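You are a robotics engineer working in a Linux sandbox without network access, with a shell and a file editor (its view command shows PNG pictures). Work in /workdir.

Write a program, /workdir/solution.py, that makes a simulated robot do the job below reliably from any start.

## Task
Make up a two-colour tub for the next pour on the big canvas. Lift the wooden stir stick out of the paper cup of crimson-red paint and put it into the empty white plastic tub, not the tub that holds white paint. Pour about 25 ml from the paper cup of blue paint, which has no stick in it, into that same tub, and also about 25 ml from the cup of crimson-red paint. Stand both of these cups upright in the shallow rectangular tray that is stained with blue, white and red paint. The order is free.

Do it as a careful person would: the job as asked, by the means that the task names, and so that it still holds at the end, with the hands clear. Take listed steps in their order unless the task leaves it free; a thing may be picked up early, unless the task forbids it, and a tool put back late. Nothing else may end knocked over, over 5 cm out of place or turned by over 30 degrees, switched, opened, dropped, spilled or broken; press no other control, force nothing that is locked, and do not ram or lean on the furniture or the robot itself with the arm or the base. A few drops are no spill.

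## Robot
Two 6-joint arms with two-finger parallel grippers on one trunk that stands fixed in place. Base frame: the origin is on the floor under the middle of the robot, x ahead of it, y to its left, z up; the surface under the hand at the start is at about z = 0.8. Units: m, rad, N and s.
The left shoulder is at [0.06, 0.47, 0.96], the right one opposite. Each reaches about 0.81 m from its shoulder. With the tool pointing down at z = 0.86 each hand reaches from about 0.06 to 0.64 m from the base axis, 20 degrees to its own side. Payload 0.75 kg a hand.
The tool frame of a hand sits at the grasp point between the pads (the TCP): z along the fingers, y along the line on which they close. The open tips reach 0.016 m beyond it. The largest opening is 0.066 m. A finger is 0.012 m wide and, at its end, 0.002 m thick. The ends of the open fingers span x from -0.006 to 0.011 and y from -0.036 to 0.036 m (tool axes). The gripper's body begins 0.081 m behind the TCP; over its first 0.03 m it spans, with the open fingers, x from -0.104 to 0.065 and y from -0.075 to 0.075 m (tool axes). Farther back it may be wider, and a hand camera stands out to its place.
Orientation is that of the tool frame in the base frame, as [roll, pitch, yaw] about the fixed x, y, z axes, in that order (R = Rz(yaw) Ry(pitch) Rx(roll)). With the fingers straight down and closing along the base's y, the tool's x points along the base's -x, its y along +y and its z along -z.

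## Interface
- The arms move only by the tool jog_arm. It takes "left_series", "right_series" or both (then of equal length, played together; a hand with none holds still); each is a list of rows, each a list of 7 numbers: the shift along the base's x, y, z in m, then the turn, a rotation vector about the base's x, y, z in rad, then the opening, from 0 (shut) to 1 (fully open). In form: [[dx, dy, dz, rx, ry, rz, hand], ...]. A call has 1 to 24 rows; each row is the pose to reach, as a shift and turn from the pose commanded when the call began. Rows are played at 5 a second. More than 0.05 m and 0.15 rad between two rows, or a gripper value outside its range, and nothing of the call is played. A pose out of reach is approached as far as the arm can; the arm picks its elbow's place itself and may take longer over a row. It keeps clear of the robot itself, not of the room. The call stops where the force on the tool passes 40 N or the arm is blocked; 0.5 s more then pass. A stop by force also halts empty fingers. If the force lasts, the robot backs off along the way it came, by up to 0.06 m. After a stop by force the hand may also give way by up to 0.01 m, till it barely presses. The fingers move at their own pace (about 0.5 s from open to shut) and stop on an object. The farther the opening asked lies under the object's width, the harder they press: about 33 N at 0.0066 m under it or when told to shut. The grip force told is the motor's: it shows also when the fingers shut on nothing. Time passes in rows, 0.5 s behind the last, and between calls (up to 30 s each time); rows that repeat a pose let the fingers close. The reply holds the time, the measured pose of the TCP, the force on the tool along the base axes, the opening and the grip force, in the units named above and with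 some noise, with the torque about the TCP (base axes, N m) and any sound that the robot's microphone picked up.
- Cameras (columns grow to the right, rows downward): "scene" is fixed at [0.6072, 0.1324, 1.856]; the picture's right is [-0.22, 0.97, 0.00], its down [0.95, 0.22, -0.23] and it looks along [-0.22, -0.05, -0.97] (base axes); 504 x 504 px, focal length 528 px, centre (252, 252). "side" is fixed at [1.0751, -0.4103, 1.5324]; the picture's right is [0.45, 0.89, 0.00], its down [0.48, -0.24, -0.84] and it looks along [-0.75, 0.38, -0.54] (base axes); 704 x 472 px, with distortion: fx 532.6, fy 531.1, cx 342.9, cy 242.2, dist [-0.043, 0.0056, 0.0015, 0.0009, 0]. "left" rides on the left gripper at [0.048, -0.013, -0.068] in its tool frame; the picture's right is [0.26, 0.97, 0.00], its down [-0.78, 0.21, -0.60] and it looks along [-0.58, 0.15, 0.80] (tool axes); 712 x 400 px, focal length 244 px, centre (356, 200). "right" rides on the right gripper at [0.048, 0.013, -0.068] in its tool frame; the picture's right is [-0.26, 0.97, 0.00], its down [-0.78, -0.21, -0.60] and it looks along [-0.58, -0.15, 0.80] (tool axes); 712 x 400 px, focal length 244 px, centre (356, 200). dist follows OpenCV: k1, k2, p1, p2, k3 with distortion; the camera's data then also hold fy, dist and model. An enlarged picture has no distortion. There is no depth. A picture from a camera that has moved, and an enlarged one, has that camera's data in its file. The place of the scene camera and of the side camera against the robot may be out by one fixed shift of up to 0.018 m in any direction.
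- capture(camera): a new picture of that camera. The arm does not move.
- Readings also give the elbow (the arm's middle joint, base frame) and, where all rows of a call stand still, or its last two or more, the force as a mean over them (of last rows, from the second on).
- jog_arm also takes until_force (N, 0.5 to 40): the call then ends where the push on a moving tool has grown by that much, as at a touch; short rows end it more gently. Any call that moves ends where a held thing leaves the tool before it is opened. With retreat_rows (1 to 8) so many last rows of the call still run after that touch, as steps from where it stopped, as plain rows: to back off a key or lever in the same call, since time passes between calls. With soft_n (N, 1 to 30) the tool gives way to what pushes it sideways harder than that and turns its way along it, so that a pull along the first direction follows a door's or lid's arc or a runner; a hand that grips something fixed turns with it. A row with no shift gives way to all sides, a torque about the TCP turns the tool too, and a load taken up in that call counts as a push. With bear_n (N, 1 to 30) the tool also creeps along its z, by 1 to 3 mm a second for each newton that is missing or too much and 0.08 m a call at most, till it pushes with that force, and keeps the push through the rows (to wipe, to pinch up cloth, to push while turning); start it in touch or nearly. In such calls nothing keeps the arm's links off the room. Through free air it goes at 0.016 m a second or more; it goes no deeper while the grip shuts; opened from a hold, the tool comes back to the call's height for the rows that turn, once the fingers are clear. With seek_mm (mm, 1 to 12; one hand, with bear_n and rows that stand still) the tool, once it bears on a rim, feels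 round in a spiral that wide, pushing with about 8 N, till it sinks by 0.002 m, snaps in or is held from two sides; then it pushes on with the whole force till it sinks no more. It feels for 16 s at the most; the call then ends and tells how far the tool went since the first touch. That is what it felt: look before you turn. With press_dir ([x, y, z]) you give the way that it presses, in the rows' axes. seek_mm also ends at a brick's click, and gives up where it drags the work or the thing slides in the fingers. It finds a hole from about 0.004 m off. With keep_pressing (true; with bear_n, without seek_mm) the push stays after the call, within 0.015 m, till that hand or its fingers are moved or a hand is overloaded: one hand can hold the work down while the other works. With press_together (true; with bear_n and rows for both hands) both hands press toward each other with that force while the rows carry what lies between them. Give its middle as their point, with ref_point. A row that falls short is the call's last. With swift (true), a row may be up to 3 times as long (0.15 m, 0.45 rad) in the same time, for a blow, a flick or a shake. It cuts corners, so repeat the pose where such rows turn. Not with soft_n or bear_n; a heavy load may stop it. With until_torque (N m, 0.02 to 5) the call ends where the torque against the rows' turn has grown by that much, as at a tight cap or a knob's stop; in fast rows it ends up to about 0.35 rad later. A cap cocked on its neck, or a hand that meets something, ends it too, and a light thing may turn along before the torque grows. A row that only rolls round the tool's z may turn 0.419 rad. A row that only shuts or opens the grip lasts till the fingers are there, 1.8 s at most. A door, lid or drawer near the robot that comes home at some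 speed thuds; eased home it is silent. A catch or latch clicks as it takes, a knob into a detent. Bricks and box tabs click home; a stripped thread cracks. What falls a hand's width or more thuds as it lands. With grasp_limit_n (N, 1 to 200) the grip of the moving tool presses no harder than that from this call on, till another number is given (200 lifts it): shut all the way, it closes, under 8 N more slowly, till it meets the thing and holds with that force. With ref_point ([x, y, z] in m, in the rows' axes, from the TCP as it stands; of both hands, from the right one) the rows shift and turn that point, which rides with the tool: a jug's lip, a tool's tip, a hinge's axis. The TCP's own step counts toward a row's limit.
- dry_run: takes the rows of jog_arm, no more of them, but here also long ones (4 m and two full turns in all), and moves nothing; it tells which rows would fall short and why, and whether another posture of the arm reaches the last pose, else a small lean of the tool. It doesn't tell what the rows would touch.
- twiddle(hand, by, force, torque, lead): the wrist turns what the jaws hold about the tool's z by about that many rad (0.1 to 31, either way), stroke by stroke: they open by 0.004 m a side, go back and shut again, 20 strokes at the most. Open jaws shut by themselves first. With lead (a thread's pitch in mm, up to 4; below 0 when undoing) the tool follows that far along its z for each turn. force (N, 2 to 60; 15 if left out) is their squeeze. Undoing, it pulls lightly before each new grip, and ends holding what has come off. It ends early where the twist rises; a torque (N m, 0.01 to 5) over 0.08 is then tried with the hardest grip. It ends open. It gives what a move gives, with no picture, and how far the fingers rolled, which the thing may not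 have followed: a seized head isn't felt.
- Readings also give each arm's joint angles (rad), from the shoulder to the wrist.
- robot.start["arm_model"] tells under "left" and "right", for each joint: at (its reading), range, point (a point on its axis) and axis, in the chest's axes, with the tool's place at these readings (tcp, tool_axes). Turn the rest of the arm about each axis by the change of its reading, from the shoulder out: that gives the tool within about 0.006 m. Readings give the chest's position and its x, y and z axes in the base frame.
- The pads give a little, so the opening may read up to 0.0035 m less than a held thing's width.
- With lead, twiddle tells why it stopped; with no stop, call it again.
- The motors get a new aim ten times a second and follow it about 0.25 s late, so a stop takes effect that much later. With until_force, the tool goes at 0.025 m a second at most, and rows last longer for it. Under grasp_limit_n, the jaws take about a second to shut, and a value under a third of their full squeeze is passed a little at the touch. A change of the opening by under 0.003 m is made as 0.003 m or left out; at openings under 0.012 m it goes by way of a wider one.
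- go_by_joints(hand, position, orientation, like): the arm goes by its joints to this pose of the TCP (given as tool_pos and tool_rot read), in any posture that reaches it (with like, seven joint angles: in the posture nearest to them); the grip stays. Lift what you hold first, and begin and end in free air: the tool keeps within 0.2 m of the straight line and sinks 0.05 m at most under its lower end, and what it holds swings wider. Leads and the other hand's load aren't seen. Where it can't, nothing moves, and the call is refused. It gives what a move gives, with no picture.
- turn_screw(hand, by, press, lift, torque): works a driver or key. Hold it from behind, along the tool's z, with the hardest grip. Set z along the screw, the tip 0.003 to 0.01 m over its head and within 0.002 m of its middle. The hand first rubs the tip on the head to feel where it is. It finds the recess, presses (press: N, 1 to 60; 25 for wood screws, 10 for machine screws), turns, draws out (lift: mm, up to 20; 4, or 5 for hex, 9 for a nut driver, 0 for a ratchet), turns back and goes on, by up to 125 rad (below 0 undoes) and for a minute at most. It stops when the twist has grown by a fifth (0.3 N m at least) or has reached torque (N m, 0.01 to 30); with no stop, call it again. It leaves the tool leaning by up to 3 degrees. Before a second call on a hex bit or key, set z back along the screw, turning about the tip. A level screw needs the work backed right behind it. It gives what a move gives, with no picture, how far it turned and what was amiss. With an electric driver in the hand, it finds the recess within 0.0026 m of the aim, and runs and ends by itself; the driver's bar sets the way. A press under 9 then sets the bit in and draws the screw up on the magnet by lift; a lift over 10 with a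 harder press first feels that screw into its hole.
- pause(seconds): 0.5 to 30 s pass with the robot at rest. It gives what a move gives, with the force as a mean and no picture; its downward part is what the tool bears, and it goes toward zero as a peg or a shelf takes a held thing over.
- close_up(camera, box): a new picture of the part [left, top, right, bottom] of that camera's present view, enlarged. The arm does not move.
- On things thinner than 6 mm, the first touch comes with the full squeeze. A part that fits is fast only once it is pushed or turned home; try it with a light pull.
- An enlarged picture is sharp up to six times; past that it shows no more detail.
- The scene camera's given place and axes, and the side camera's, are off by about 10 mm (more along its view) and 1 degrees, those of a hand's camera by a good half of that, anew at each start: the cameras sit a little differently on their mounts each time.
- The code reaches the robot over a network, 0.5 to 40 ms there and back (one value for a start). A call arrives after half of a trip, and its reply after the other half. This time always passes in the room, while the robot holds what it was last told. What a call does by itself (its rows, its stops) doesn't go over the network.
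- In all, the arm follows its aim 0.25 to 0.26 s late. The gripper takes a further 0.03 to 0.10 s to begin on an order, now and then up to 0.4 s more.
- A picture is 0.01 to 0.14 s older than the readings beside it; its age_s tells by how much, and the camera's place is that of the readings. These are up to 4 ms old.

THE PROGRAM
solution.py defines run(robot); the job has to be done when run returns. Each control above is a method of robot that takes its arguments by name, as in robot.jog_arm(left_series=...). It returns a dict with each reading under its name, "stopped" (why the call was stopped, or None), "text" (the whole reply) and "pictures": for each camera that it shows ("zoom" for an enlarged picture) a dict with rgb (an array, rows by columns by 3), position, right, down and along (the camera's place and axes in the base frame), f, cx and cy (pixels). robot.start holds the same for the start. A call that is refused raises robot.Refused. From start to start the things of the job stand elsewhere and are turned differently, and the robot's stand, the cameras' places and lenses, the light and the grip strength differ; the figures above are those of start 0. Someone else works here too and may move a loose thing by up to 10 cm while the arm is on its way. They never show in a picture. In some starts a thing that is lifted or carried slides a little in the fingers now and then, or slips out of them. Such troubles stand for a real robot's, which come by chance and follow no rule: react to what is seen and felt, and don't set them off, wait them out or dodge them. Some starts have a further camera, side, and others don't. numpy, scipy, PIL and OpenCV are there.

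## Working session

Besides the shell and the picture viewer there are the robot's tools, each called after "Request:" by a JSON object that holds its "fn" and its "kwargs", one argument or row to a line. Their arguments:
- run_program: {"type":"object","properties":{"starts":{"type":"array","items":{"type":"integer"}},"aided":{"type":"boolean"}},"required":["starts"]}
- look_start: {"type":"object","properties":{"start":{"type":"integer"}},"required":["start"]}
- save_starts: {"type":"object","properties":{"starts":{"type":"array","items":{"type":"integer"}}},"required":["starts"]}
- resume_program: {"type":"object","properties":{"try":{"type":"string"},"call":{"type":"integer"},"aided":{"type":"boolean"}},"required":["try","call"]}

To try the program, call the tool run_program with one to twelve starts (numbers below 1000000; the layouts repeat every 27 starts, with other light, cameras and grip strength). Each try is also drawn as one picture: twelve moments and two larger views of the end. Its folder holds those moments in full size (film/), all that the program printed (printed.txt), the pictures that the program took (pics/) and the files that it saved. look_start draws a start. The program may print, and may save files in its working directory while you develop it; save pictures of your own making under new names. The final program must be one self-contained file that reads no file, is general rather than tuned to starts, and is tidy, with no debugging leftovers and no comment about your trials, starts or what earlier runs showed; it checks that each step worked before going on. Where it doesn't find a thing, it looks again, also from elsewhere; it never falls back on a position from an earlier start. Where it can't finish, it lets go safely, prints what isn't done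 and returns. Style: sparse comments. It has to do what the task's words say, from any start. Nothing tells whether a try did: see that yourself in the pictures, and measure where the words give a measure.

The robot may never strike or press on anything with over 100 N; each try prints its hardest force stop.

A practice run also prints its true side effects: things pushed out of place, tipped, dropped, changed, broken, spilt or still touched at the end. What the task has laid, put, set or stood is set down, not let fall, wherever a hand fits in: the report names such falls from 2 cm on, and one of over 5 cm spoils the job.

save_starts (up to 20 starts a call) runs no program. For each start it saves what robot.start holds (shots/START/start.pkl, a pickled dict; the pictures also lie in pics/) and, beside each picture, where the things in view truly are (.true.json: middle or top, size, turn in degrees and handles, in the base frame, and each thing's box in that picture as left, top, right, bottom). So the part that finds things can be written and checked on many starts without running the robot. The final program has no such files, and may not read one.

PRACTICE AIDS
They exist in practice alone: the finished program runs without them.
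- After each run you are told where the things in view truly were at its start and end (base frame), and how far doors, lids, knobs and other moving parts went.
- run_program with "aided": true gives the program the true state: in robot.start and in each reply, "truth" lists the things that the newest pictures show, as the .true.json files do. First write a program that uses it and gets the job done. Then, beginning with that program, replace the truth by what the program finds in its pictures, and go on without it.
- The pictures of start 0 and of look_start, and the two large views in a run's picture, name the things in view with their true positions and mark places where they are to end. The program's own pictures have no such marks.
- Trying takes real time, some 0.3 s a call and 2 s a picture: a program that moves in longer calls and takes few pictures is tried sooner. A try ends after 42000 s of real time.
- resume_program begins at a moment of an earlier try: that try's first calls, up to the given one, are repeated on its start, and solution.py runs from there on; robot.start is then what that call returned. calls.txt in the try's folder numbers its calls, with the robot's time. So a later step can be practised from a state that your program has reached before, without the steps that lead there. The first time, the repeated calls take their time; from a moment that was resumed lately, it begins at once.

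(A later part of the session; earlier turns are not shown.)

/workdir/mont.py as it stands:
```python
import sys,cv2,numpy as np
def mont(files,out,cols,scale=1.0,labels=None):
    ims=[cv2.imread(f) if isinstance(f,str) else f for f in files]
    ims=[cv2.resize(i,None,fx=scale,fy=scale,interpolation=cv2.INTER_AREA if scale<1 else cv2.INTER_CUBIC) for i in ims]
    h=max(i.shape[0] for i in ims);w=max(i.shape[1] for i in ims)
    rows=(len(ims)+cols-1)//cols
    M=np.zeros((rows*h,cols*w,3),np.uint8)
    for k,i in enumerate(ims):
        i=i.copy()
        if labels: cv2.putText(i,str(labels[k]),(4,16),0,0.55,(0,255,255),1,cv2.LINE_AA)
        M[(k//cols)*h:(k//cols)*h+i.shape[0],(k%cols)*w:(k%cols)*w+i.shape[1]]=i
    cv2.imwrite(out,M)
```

Request:
{"fn": "run_program", "kwargs": {
  "starts": [326,328,330,332,333,335,336,338,341,344,347,350]
}}

```text
start 326: the program ran to its end; ended at 441 s after 196 calls; force stops 0; side effects: none; picture: runs/040_start326/film.png
truly, at the start (base frame, m): magenta stir stick middle [0.675, 0.238, 0.867], turned 148.0 degrees; used mixing tub middle [0.377, 0.092, 0.854], turned 80.0 degrees; blue paint cup middle [0.484, -0.109, 0.839], turned -4.0 degrees; drip tray middle [0.52, 0.15, 0.811], turned 90.0 degrees; magenta paint cup middle [0.693, 0.227, 0.839], turned 90.0 degrees; white stir stick middle [0.427, -0.441, 0.861], turned 109.0 degrees; white paint tub middle [0.43, -0.45, 0.854], turned 90.0 degrees; airbrush trigger middle [0.512, 0.315, 0.811], slid to -0.0 (shut 0.0, open 0.003); airbrush middle [0.522, 0.342, 0.808], turned 179.0 degrees
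truly, at the end (base frame, m): magenta stir stick middle [0.375, 0.101, 0.861], turned 124.0 degrees; used mixing tub middle [0.377, 0.092, 0.854], turned 80.0 degrees; blue paint cup middle [0.53, 0.103, 0.843], turned -34.0 degrees; drip tray middle [0.52, 0.15, 0.811], turned 90.0 degrees; magenta paint cup middle [0.516, 0.191, 0.843], turned 54.0 degrees; white stir stick middle [0.427, -0.441, 0.861], turned 109.0 degrees; white paint tub middle [0.43, -0.45, 0.854], turned 90.0 degrees; white paint bottle cap middle [0.368, -0.87, 0.951], turned 130.0 degrees
truly, parts that move: airbrush trigger slides from 0 (shut) to 3 (open) mm: -0 at the start, -0 to -0 on the way, -0 at the end
blue cup: 20.5 ml poured
crimson cup: 20.2 ml poured
Done.

start 328: the program ran to its end; ended at 519 s after 220 calls; force stops 0; side effects: none; picture: runs/040_start328/film.png
truly, at the start (base frame, m): magenta stir stick middle [0.675, 0.238, 0.867], turned 148.0 degrees; used mixing tub middle [0.357, 0.206, 0.854], turned -105.0 degrees; blue paint cup middle [0.516, -0.118, 0.839], turned 43.0 degrees; drip tray middle [0.52, 0.15, 0.811], turned 90.0 degrees; magenta paint cup middle [0.693, 0.227, 0.839], turned 90.0 degrees; airbrush middle [0.522, 0.342, 0.808], turned 179.0 degrees; blue stir stick middle [0.39, -0.15, 0.801], turned 90.0 degrees
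truly, at the end (base frame, m): magenta stir stick middle [0.35, 0.213, 0.861], turned 136.0 degrees; used mixing tub middle [0.357, 0.206, 0.854], turned -105.0 degrees; blue paint cup middle [0.528, 0.109, 0.843], turned 62.0 degrees; drip tray middle [0.52, 0.15, 0.811], turned 90.0 degrees; magenta paint cup middle [0.525, 0.198, 0.843], turned 31.0 degrees; white stir stick middle [0.427, -0.441, 0.861], turned 109.0 degrees; white paint tub middle [0.43, -0.45, 0.854], turned 90.0 degrees; white paint bottle cap middle [0.368, -0.87, 0.951], turned 130.0 degrees; white paint bottle middle [0.368, -0.87, 0.878], turned 130.0 degrees
truly, parts that move: airbrush trigger slides from 0 (shut) to 3 (open) mm: -0 at the start, -0 to -0 on the way, -0 at the end
blue cup: 25.1 ml poured
crimson cup: 26.5 ml poured
Done.

start 330: the program ran to its end; ended at 565 s after 220 calls; force stops 0; side effects: none; picture: runs/040_start330/film.png
truly, at the start (base frame, m): magenta stir stick middle [0.675, 0.238, 0.867], turned 148.0 degrees; used mixing tub middle [0.345, 0.098, 0.854], turned -56.0 degrees; blue paint cup middle [0.547, -0.147, 0.839], turned 115.0 degrees; drip tray middle [0.52, 0.15, 0.811], turned 90.0 degrees; magenta paint cup middle [0.693, 0.227, 0.839], turned 90.0 degrees; blue stir stick middle [0.39, -0.15, 0.801], turned 90.0 degrees; airbrush trigger middle [0.512, 0.315, 0.811], slid to -0.0 (shut 0.0, open 0.003); airbrush middle [0.522, 0.342, 0.808], turned 179.0 degrees; upturned paper cup middle [0.654, 0.122, 0.839], turned -50.0 degrees
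truly, at the end (base frame, m): magenta stir stick middle [0.341, 0.105, 0.861], turned 123.0 degrees; used mixing tub middle [0.345, 0.098, 0.854], turned -56.0 degrees; blue paint cup middle [0.525, 0.103, 0.843], turned 123.0 degrees; drip tray middle [0.523, 0.148, 0.811], turned 90.0 degrees; magenta paint cup middle [0.524, 0.199, 0.843], turned 80.0 degrees; white stir stick middle [0.427, -0.441, 0.861], turned 109.0 degrees; white paint tub middle [0.43, -0.45, 0.854], turned 90.0 degrees; white paint bottle cap middle [0.368, -0.87, 0.951], turned 130.0 degrees
truly, parts that move: airbrush trigger slides from 0 (shut) to 3 (open) mm: -0 at the start, -0 to -0 on the way, -0 at the end
blue cup: 24.0 ml poured
crimson cup: 19.8 ml poured
Done.

start 332: the program ran to its end; ended at 399 s after 173 calls; force stops 0; side effects: none; picture: runs/040_start332/film.png
truly, at the start (base frame, m): magenta stir stick middle [0.675, 0.238, 0.867], turned 148.0 degrees; used mixing tub middle [0.349, 0.147, 0.854], turned 108.0 degrees; blue paint cup middle [0.454, -0.044, 0.839], turned -75.0 degrees; drip tray middle [0.52, 0.15, 0.811], turned 90.0 degrees; magenta paint cup middle [0.693, 0.227, 0.839], turned 90.0 degrees; white stir stick middle [0.427, -0.441, 0.861], turned 109.0 degrees; white paint tub middle [0.43, -0.45, 0.854], turned 90.0 degrees; airbrush middle [0.522, 0.342, 0.808], turned 179.0 degrees; upturned paper cup middle [0.654, 0.122, 0.839], turned -50.0 degrees
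truly, at the end (base frame, m): magenta stir stick middle [0.346, 0.156, 0.861], turned 126.0 degrees; used mixing tub middle [0.349, 0.147, 0.854], turned 108.0 degrees; blue paint cup middle [0.534, 0.108, 0.843], turned -94.0 degrees; drip tray middle [0.52, 0.15, 0.811], turned 90.0 degrees; magenta paint cup middle [0.518, 0.188, 0.843], turned 38.0 degrees; white stir stick middle [0.427, -0.441, 0.861], turned 109.0 degrees; white paint tub middle [0.43, -0.45, 0.854], turned 90.0 degrees; white paint bottle cap middle [0.368, -0.87, 0.951], turned 130.0 degrees; white paint bottle middle [0.368, -0.87, 0.878], turned 130.0 degrees
truly, parts that move: airbrush trigger slides from 0 (shut) to 3 (open) mm: -0 at the start, -0 to -0 on the way, -0 at the end
blue cup: 20.4 ml poured
the left arm was stopped: stopped in row 5 (left hand): the held thing left the tool; the commanded pose is now the measured one
crimson cup: 20.1 ml poured
Done.

start 333: the program ran to its end; ended at 447 s after 188 calls; force stops 0; side effects: none; picture: runs/040_start333/film.png
truly, at the start (base frame, m): magenta stir stick middle [0.675, 0.238, 0.867], turned 148.0 degrees; used mixing tub middle [0.364, 0.182, 0.854], turned 127.0 degrees; blue paint cup middle [0.476, -0.048, 0.839], turned -138.0 degrees; drip tray middle [0.524, 0.119, 0.811], turned 87.0 degrees; magenta paint cup middle [0.693, 0.227, 0.839], turned 90.0 degrees; blue stir stick middle [0.39, -0.15, 0.801], turned 90.0 degrees; airbrush trigger middle [0.512, 0.315, 0.811], slid to -0.0 (shut 0.0, open 0.003); airbrush middle [0.522, 0.342, 0.808], turned 179.0 degrees
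truly, at the end (base frame, m): magenta stir stick middle [0.355, 0.185, 0.861], turned 138.0 degrees; used mixing tub middle [0.364, 0.182, 0.854], turned 127.0 degrees; blue paint cup middle [0.532, 0.081, 0.843], turned -139.0 degrees; drip tray middle [0.528, 0.115, 0.811], turned 87.0 degrees; magenta paint cup middle [0.537, 0.169, 0.843], turned 30.0 degrees; white stir stick middle [0.427, -0.441, 0.861], turned 109.0 degrees; white paint tub middle [0.43, -0.45, 0.854], turned 90.0 degrees; white paint bottle cap middle [0.368, -0.87, 0.951], turned 130.0 degrees; white paint bottle middle [0.368, -0.87, 0.878], turned 130.0 degrees
truly, parts that move: airbrush trigger slides from 0 (shut) to 3 (open) mm: -0 at the start, -0 to -0 on the way, -0 at the end
blue cup: 23.6 ml poured
crimson cup: 20.4 ml poured
Done.

start 335: the program ran to its end; ended at 401 s after 162 calls; force stops 0; side effects: none; picture: runs/040_start335/film.png
truly, at the start (base frame, m): magenta stir stick middle [0.675, 0.288, 0.867], turned 148.0 degrees; used mixing tub middle [0.347, 0.26, 0.854], turned 2.0 degrees; blue paint cup middle [0.452, -0.037, 0.839], turned 114.0 degrees; drip tray middle [0.516, 0.183, 0.811], turned 83.0 degrees; magenta paint cup middle [0.693, 0.277, 0.839], turned 90.0 degrees; white stir stick middle [0.427, -0.391, 0.861], turned 109.0 degrees; white paint tub middle [0.43, -0.4, 0.854], turned 90.0 degrees; airbrush middle [0.522, 0.392, 0.808], turned 179.0 degrees; white paint bottle cap middle [0.368, -0.82, 0.951], turned 130.0 degrees; upturned paper cup middle [0.654, 0.172, 0.839], turned -50.0 degrees
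truly, at the end (base frame, m): magenta stir stick middle [0.338, 0.264, 0.861], turned 141.0 degrees; used mixing tub middle [0.347, 0.26, 0.854], turned 2.0 degrees; blue paint cup middle [0.518, 0.14, 0.843], turned 134.0 degrees; drip tray middle [0.516, 0.183, 0.811], turned 83.0 degrees; magenta paint cup middle [0.513, 0.228, 0.843], turned 21.0 degrees; white paint bottle cap middle [0.368, -0.82, 0.951], turned 130.0 degrees; white stir stick middle [0.427, -0.391, 0.861], turned 109.0 degrees; white paint tub middle [0.43, -0.4, 0.854], turned 90.0 degrees; white paint bottle middle [0.368, -0.82, 0.878], turned 130.0 degrees; turquoise paint bottle cap middle [0.38, -0.902, 0.951], turned 116.0 degrees; airbrush middle [0.522, 0.392, 0.808], turned 179.0 degrees
truly, parts that move: airbrush trigger slides from 0 (shut) to 3 (open) mm: -0 at the start, -0 to -0 on the way, -0 at the end
blue cup: 29.1 ml poured
crimson cup: 20.9 ml poured
Done.

start 336: the program ran to its end; ended at 397 s after 162 calls; force stops 0; side effects: none; picture: runs/040_start336/film.png
truly, at the start (base frame, m): magenta stir stick middle [0.675, 0.238, 0.867], turned 148.0 degrees; used mixing tub middle [0.344, 0.21, 0.854], turned -84.0 degrees; blue paint cup middle [0.38, 0.034, 0.839], turned 21.0 degrees; drip tray middle [0.52, 0.15, 0.811], turned 90.0 degrees; magenta paint cup middle [0.693, 0.227, 0.839], turned 90.0 degrees; white stir stick middle [0.427, -0.441, 0.861], turned 109.0 degrees; white paint tub middle [0.43, -0.45, 0.854], turned 90.0 degrees; airbrush middle [0.522, 0.342, 0.808], turned 179.0 degrees; airbrush trigger middle [0.512, 0.315, 0.811], slid to -0.0 (shut 0.0, open 0.003)
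truly, at the end (base frame, m): magenta stir stick middle [0.337, 0.216, 0.861], turned 137.0 degrees; used mixing tub middle [0.344, 0.21, 0.854], turned -84.0 degrees; blue paint cup middle [0.524, 0.11, 0.843], turned 125.0 degrees; drip tray middle [0.52, 0.15, 0.811], turned 90.0 degrees; magenta paint cup middle [0.526, 0.201, 0.843], turned 31.0 degrees; white stir stick middle [0.427, -0.441, 0.861], turned 109.0 degrees; white paint tub middle [0.43, -0.45, 0.854], turned 90.0 degrees; white paint bottle cap middle [0.368, -0.87, 0.951], turned 130.0 degrees; white paint bottle middle [0.368, -0.87, 0.878], turned 130.0 degrees
truly, parts that move: airbrush trigger slides from 0 (shut) to 3 (open) mm: -0 at the start, -0 to -0 on the way, -0 at the end
blue cup: 25.4 ml poured
crimson cup: 20.9 ml poured
Done.

start 338: the program ran to its end; ended at 500 s after 209 calls; force stops 0; side effects: none; picture: runs/040_start338/film.png
truly, at the start (base frame, m): magenta stir stick middle [0.675, 0.288, 0.867], turned 148.0 degrees; used mixing tub middle [0.339, 0.324, 0.854], turned -74.0 degrees; blue paint cup middle [0.492, -0.034, 0.839], turned 100.0 degrees; drip tray middle [0.472, 0.146, 0.811], turned -179.0 degrees; magenta paint cup middle [0.693, 0.277, 0.839], turned 90.0 degrees; white stir stick middle [0.427, -0.391, 0.861], turned 109.0 degrees; white paint tub middle [0.43, -0.4, 0.854], turned 90.0 degrees; airbrush middle [0.522, 0.392, 0.808], turned 179.0 degrees; airbrush trigger middle [0.512, 0.365, 0.811], slid to -0.0 (shut 0.0, open 0.003); white paint bottle cap middle [0.368, -0.82, 0.951], turned 130.0 degrees
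truly, at the end (base frame, m): magenta stir stick middle [0.33, 0.326, 0.861], turned 169.0 degrees; used mixing tub middle [0.339, 0.324, 0.854], turned -74.0 degrees; blue paint cup middle [0.514, 0.144, 0.843], turned 116.0 degrees; drip tray middle [0.472, 0.146, 0.811], turned -179.0 degrees; magenta paint cup middle [0.427, 0.146, 0.843], turned 16.0 degrees; white paint bottle cap middle [0.368, -0.82, 0.951], turned 130.0 degrees; white paint tub middle [0.43, -0.4, 0.854], turned 90.0 degrees; white paint bottle middle [0.368, -0.82, 0.878], turned 130.0 degrees; turquoise paint bottle cap middle [0.38, -0.902, 0.951], turned 116.0 degrees; airbrush middle [0.522, 0.392, 0.808], turned 179.0 degrees; airbrush trigger middle [0.512, 0.365, 0.811], slid to -0.0 (shut 0.0, open 0.003)
truly, parts that move: airbrush trigger slides from 0 (shut) to 3 (open) mm: -0 at the start, -0 to -0 on the way, -0 at the end
blue cup: 30.3 ml poured
the crimson cup does not sit well in the fingers
the left arm was stopped: stopped in row 9 (left hand): the held thing left the tool; the commanded pose is now the measured one
crimson cup: 21.2 ml poured
Done.

start 341: the program ran to its end; ended at 492 s after 201 calls; force stops 0; side effects: none; picture: runs/040_start341/film.png
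truly, at the start (base frame, m): magenta stir stick middle [0.675, 0.238, 0.867], turned 148.0 degrees; used mixing tub middle [0.337, 0.086, 0.854], turned 82.0 degrees; blue paint cup middle [0.463, -0.092, 0.839], turned 125.0 degrees; drip tray middle [0.52, 0.15, 0.811], turned 90.0 degrees; magenta paint cup middle [0.693, 0.227, 0.839], turned 90.0 degrees; blue stir stick middle [0.39, -0.15, 0.801], turned 90.0 degrees
truly, at the end (base frame, m): magenta stir stick middle [0.333, 0.094, 0.862], turned 131.0 degrees; used mixing tub middle [0.337, 0.086, 0.854], turned 82.0 degrees; blue paint cup middle [0.526, 0.111, 0.843], turned 136.0 degrees; drip tray middle [0.52, 0.15, 0.811], turned 90.0 degrees; magenta paint cup middle [0.526, 0.202, 0.843], turned 78.0 degrees; white stir stick middle [0.427, -0.441, 0.861], turned 109.0 degrees; white paint tub middle [0.43, -0.45, 0.854], turned 90.0 degrees; white paint bottle cap middle [0.368, -0.87, 0.951], turned 130.0 degrees
truly, parts that move: airbrush trigger slides from 0 (shut) to 3 (open) mm: -0 at the start, -0 to -0 on the way, -0 at the end
blue cup: 25.3 ml poured
crimson cup: 23.2 ml poured
Done.

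start 344: the program ran to its end; ended at 482 s after 200 calls; force stops 0; side effects: none; picture: runs/040_start344/film.png
truly, at the start (base frame, m): magenta stir stick middle [0.675, 0.288, 0.867], turned 148.0 degrees; used mixing tub middle [0.341, 0.32, 0.854], turned -177.0 degrees; blue paint cup middle [0.548, -0.039, 0.839], turned 7.0 degrees; drip tray middle [0.504, 0.185, 0.811], turned -98.0 degrees; magenta paint cup middle [0.693, 0.277, 0.839], turned 90.0 degrees; white stir stick middle [0.427, -0.391, 0.861], turned 109.0 degrees; white paint tub middle [0.43, -0.4, 0.854], turned 90.0 degrees; white paint bottle cap middle [0.368, -0.82, 0.951], turned 130.0 degrees
truly, at the end (base frame, m): magenta stir stick middle [0.333, 0.323, 0.861], turned 156.0 degrees; used mixing tub middle [0.341, 0.32, 0.854], turned -177.0 degrees; blue paint cup middle [0.498, 0.141, 0.843], turned 29.0 degrees; drip tray middle [0.505, 0.184, 0.811], turned -98.0 degrees; magenta paint cup middle [0.517, 0.231, 0.843], turned 63.0 degrees; white paint bottle cap middle [0.368, -0.82, 0.951], turned 130.0 degrees; white stir stick middle [0.427, -0.391, 0.861], turned 109.0 degrees; white paint tub middle [0.43, -0.4, 0.854], turned 90.0 degrees; white paint bottle middle [0.368, -0.82, 0.878], turned 130.0 degrees; turquoise paint bottle cap middle [0.38, -0.902, 0.951], turned 116.0 degrees; airbrush middle [0.522, 0.392, 0.808], turned 179.0 degrees
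truly, parts that move: airbrush trigger slides from 0 (shut) to 3 (open) mm: -0 at the start, -0 to -0 on the way, -0 at the end
the right arm was stopped: stopped in row 5 (right hand): the held thing left the tool; the commanded pose is now the measured one
blue cup: 27.9 ml poured
crimson cup: 21.8 ml poured
Done.

start 347: the program ran to its end; ended at 521 s after 231 calls; force stops 0; side effects: none; picture: runs/040_start347/film.png
truly, at the start (base frame, m): magenta stir stick middle [0.675, 0.238, 0.867], turned 148.0 degrees; used mixing tub middle [0.337, 0.137, 0.854], turned -79.0 degrees; blue paint cup middle [0.477, -0.112, 0.839], turned -100.0 degrees; drip tray middle [0.511, 0.174, 0.811], turned -94.0 degrees; magenta paint cup middle [0.693, 0.227, 0.839], turned 90.0 degrees; white stir stick middle [0.427, -0.441, 0.861], turned 109.0 degrees; white paint tub middle [0.43, -0.45, 0.854], turned 90.0 degrees; airbrush trigger middle [0.512, 0.315, 0.811], slid to -0.0 (shut 0.0, open 0.003); airbrush middle [0.522, 0.342, 0.808], turned 179.0 degrees
truly, at the end (base frame, m): magenta stir stick middle [0.33, 0.143, 0.861], turned 133.0 degrees; used mixing tub middle [0.337, 0.137, 0.854], turned -79.0 degrees; blue paint cup middle [0.517, 0.129, 0.843], turned -107.0 degrees; drip tray middle [0.511, 0.174, 0.811], turned -95.0 degrees; magenta paint cup middle [0.511, 0.212, 0.843], turned 70.0 degrees; white stir stick middle [0.427, -0.441, 0.861], turned 109.0 degrees; white paint tub middle [0.43, -0.45, 0.854], turned 90.0 degrees; white paint bottle cap middle [0.368, -0.87, 0.951], turned 130.0 degrees; white paint bottle middle [0.368, -0.87, 0.878], turned 130.0 degrees
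truly, parts that move: airbrush trigger slides from 0 (shut) to 3 (open) mm: -0 at the start, -0 to -0 on the way, -0 at the end
blue cup: 25.5 ml poured
crimson cup: 28.2 ml poured
Done.

start 350: the program ran to its end; ended at 570 s after 270 calls; force stops 0; side effects: none; picture: runs/040_start350/film.png
truly, at the start (base frame, m): magenta stir stick middle [0.675, 0.239, 0.867], turned 148.0 degrees; used mixing tub middle [0.357, 0.042, 0.854], turned -86.0 degrees; blue paint cup middle [0.539, -0.113, 0.839], turned -7.0 degrees; drip tray middle [0.516, 0.109, 0.811], turned 82.0 degrees; magenta paint cup middle [0.693, 0.227, 0.839], turned 90.0 degrees; blue stir stick middle [0.39, -0.15, 0.801], turned 90.0 degrees
truly, at the end (base frame, m): magenta stir stick middle [0.355, 0.051, 0.861], turned 115.0 degrees; used mixing tub middle [0.357, 0.042, 0.854], turned -86.0 degrees; blue paint cup middle [0.511, 0.074, 0.843], turned -6.0 degrees; drip tray middle [0.516, 0.109, 0.811], turned 82.0 degrees; magenta paint cup middle [0.526, 0.164, 0.843], turned 79.0 degrees; white paint tub middle [0.43, -0.45, 0.854], turned 90.0 degrees; white paint bottle cap middle [0.368, -0.87, 0.951], turned 130.0 degrees
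truly, parts that move: airbrush trigger slides from 0 (shut) to 3 (open) mm: -0 at the start, -0 to -0 on the way, -0 at the end
the right arm was stopped: stopped in row 9 (right hand): the held thing left the tool; the commanded pose is now the measured one
blue cup: 24.6 ml poured
the crimson cup does not sit well in the fingers
crimson cup: 23.2 ml poured
Done.
```

Request:
{"fn": "save_starts", "kwargs": {
  "starts": [326,328,330,332,333,335,336,338,341,344,347,350]
}}

```text
shots/326: start.pkl, pics/000_scene.true.json, pics/000_right.true.json, pics/000_left.true.json, pics/000_side.true.json
shots/328: start.pkl, pics/000_scene.true.json, pics/000_right.true.json, pics/000_left.true.json, pics/000_side.true.json
shots/330: start.pkl, pics/000_scene.true.json, pics/000_right.true.json, pics/000_left.true.json, pics/000_side.true.json
shots/332: start.pkl, pics/000_scene.true.json, pics/000_right.true.json, pics/000_left.true.json, pics/000_side.true.json
shots/333: start.pkl, pics/000_scene.true.json, pics/000_right.true.json, pics/000_left.true.json, pics/000_side.true.json
shots/335: start.pkl, pics/000_scene.true.json, pics/000_right.true.json, pics/000_left.true.json, pics/000_side.true.json
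shots/336: start.pkl, pics/000_scene.true.json, pics/000_right.true.json, pics/000_left.true.json, pics/000_side.true.json
shots/338: start.pkl, pics/000_scene.true.json, pics/000_right.true.json, pics/000_left.true.json, pics/000_side.true.json
shots/341: start.pkl, pics/000_scene.true.json, pics/000_right.true.json, pics/000_left.true.json, pics/000_side.true.json
shots/344: start.pkl, pics/000_scene.true.json, pics/000_right.true.json, pics/000_left.true.json, pics/000_side.true.json
shots/347: start.pkl, pics/000_scene.true.json, pics/000_right.true.json, pics/000_left.true.json, pics/000_side.true.json
shots/350: start.pkl, pics/000_scene.true.json, pics/000_right.true.json, pics/000_left.true.json, pics/000_side.true.json
```

```bash
cd /workdir; ls -d runs/039* runs/04*; cmp solution.py /tmp/final_v3.py && echo same; OMP_NUM_THREADS=1 python dev/t_38.py 040; python - <<'E'
import glob,cv2,numpy as np
from mont import mont
rs=sorted(glob.glob('runs/040_*'))
ims=[];lab=[]
for r in rs:
    for f in (sorted(glob.glob(r+'/pics/*_scene.png'))[-1],sorted(glob.glob(r+'/pics/*_zoom.png'))[-1]):
        im=cv2.imread(f); im=im/np.percentile(im,97); im=(np.clip(im,0,1)**.9*255).astype(np.uint8)
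        k=320/max(im.shape[:2]); ims.append(cv2.resize(im,None,fx=k,fy=k,interpolation=cv2.INTER_AREA)); lab.append(r[-3:])
mont(ims,'/tmp/m.png',6,1.0,lab)
E
```

```text
runs/040_start326
runs/040_start328
runs/040_start330
runs/040_start332
runs/040_start333
runs/040_start335
runs/040_start336
runs/040_start338
runs/040_start341
runs/040_start344
runs/040_start347
runs/040_start350
same

326b m17°:64.1 m44°:61.7 POUR g19.5(0.80)
326r m19°:81.0 m41°:79.2[tw3] POUR g20.9(0.91) 
328b m17°:71.7 m42°:73.2 POUR[tw-3] g19.9(0.88) POUR[tw-4] g26.1(0.91)
328r m16°:98.6 m34°:94.9 POUR g26.2(0.92) 
330b m25°:58.0 m51°:49.5 POUR g25.2(0.84)
330r m21°:68.6 m43°:67.7 POUR g18.0(0.84) POUR g17.1(0.90) POUR[tw-3] g16.5(0.91) m47°:47.1 
332b m19°:69.2 m43°:69.1 POUR g21.0(0.86)
332r m20°:71.2 m44°:70.4 POUR g19.8(0.91) 
333b m24°:59.1 m50°:46.5 POUR[tw-5] g24.4(0.88)
333r m24°:90.9 m40°:86.6 POUR g13.9(0.90) POUR g19.3(0.90) 
335b m20°:60.5 m46°:61.6 POUR[tw-5] g8.6(0.67) POUR[tw-10] g28.9(0.88)
335r m22°:69.9 m47°:72.0 POUR g21.4(0.93) 
336b m17°:69.0 m42°:75.4 POUR g5.6(0.80) POUR g24.5(0.67)
336r m21°:82.0 m42°:77.1 POUR g21.8(0.93) 
338b m18°:60.0 m47°:68.2 POUR g28.1(0.58)
338r m17°:81.0 m38°:80.8 POUR[tw-5] g8.3(0.77) POUR g19.1(0.80) m43°:61.8 
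341b m20°:60.7 m49°:55.7 POUR g24.9(0.89)
341r m17°:101.9 m33°:101.3 POUR g16.3(0.91) POUR g22.6(0.90) 
344b m22°:69.5 m46°:66.7 POUR[tw-5] g18.2(0.86) POUR[tw-4] g26.9(0.86)
344r m22°:73.8 m44°:71.8 POUR[tw-4] g20.6(0.89) 
347b m16°:65.0 m44°:62.0 POUR g24.4(0.87)
347r m18°:96.9 m36°:98.0 POUR g12.9(0.90) POUR g26.7(0.87) 
350b m17°:51.0 m47°:64.6 POUR g24.4(0.82)
350r m17°:77.4 m41°:82.1 POUR g21.9(0.85)ls: cannot access 'runs/039*': No such file or directory
```

View /tmp/m.png

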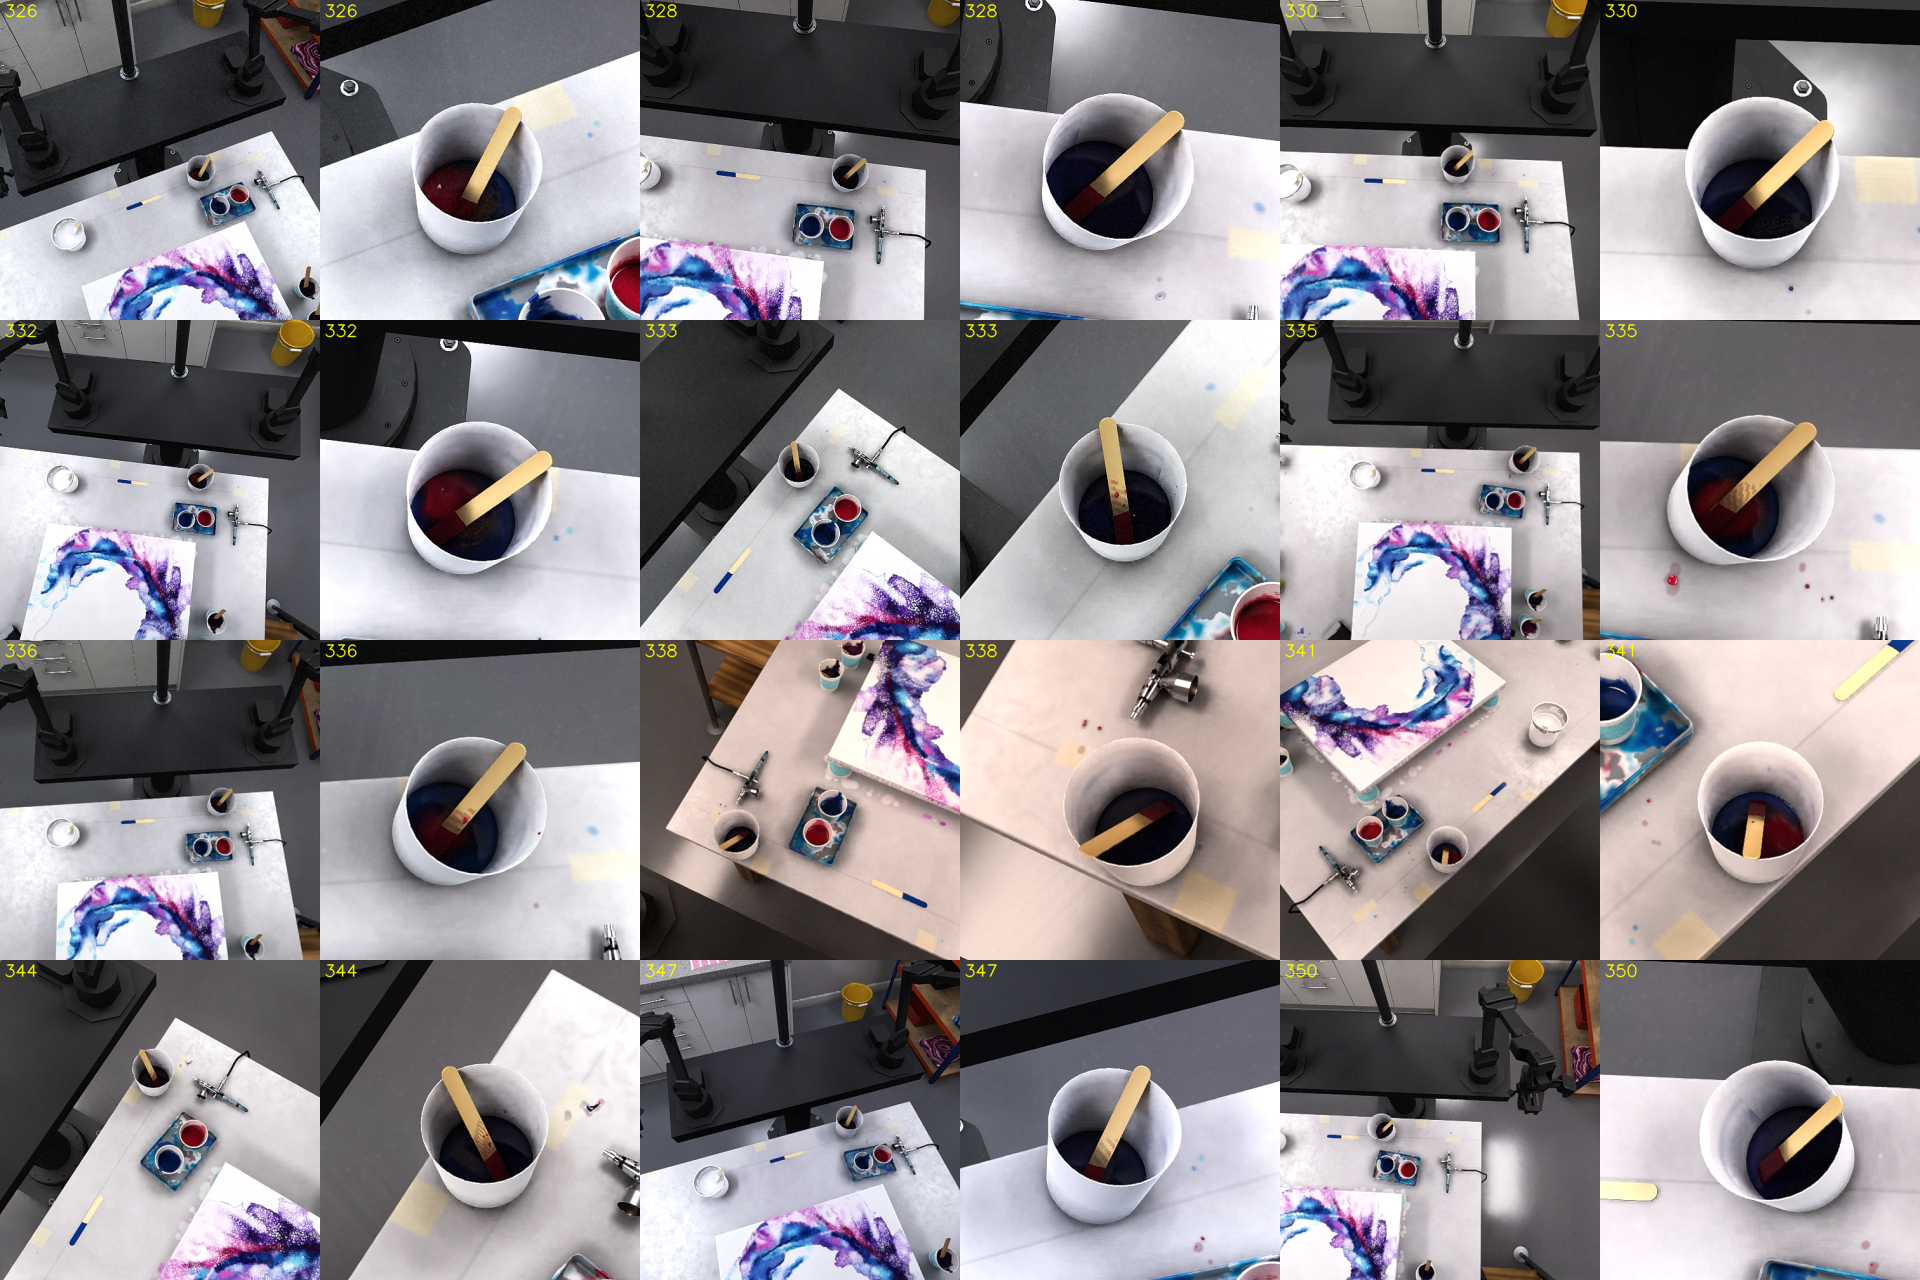

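```bash
cd /workdir && cmp solution.py /tmp/final_v3.py && echo same_as_tried && python3 -m py_compile solution.py && echo compiles && wc -l solution.py && grep -nE "open\(|DBG|truth|pickle|np\.load|imread|imwrite" solution.py; grep -nE "^(import|from) " solution.py; ls -d /workdir/*/ | head -30
```

```text
same_as_tried
compiles
1820 solution.py
6:import copy
7:import math
8:from dataclasses import dataclass
10:import cv2
11:import numpy as np
12:from scipy.optimize import brentq, least_squares
13:from scipy.spatial.transform import Rotation
/workdir/__pycache__/
/workdir/dev/
/workdir/pics/
/workdir/runs/
/workdir/shots/
/workdir/start0/
```

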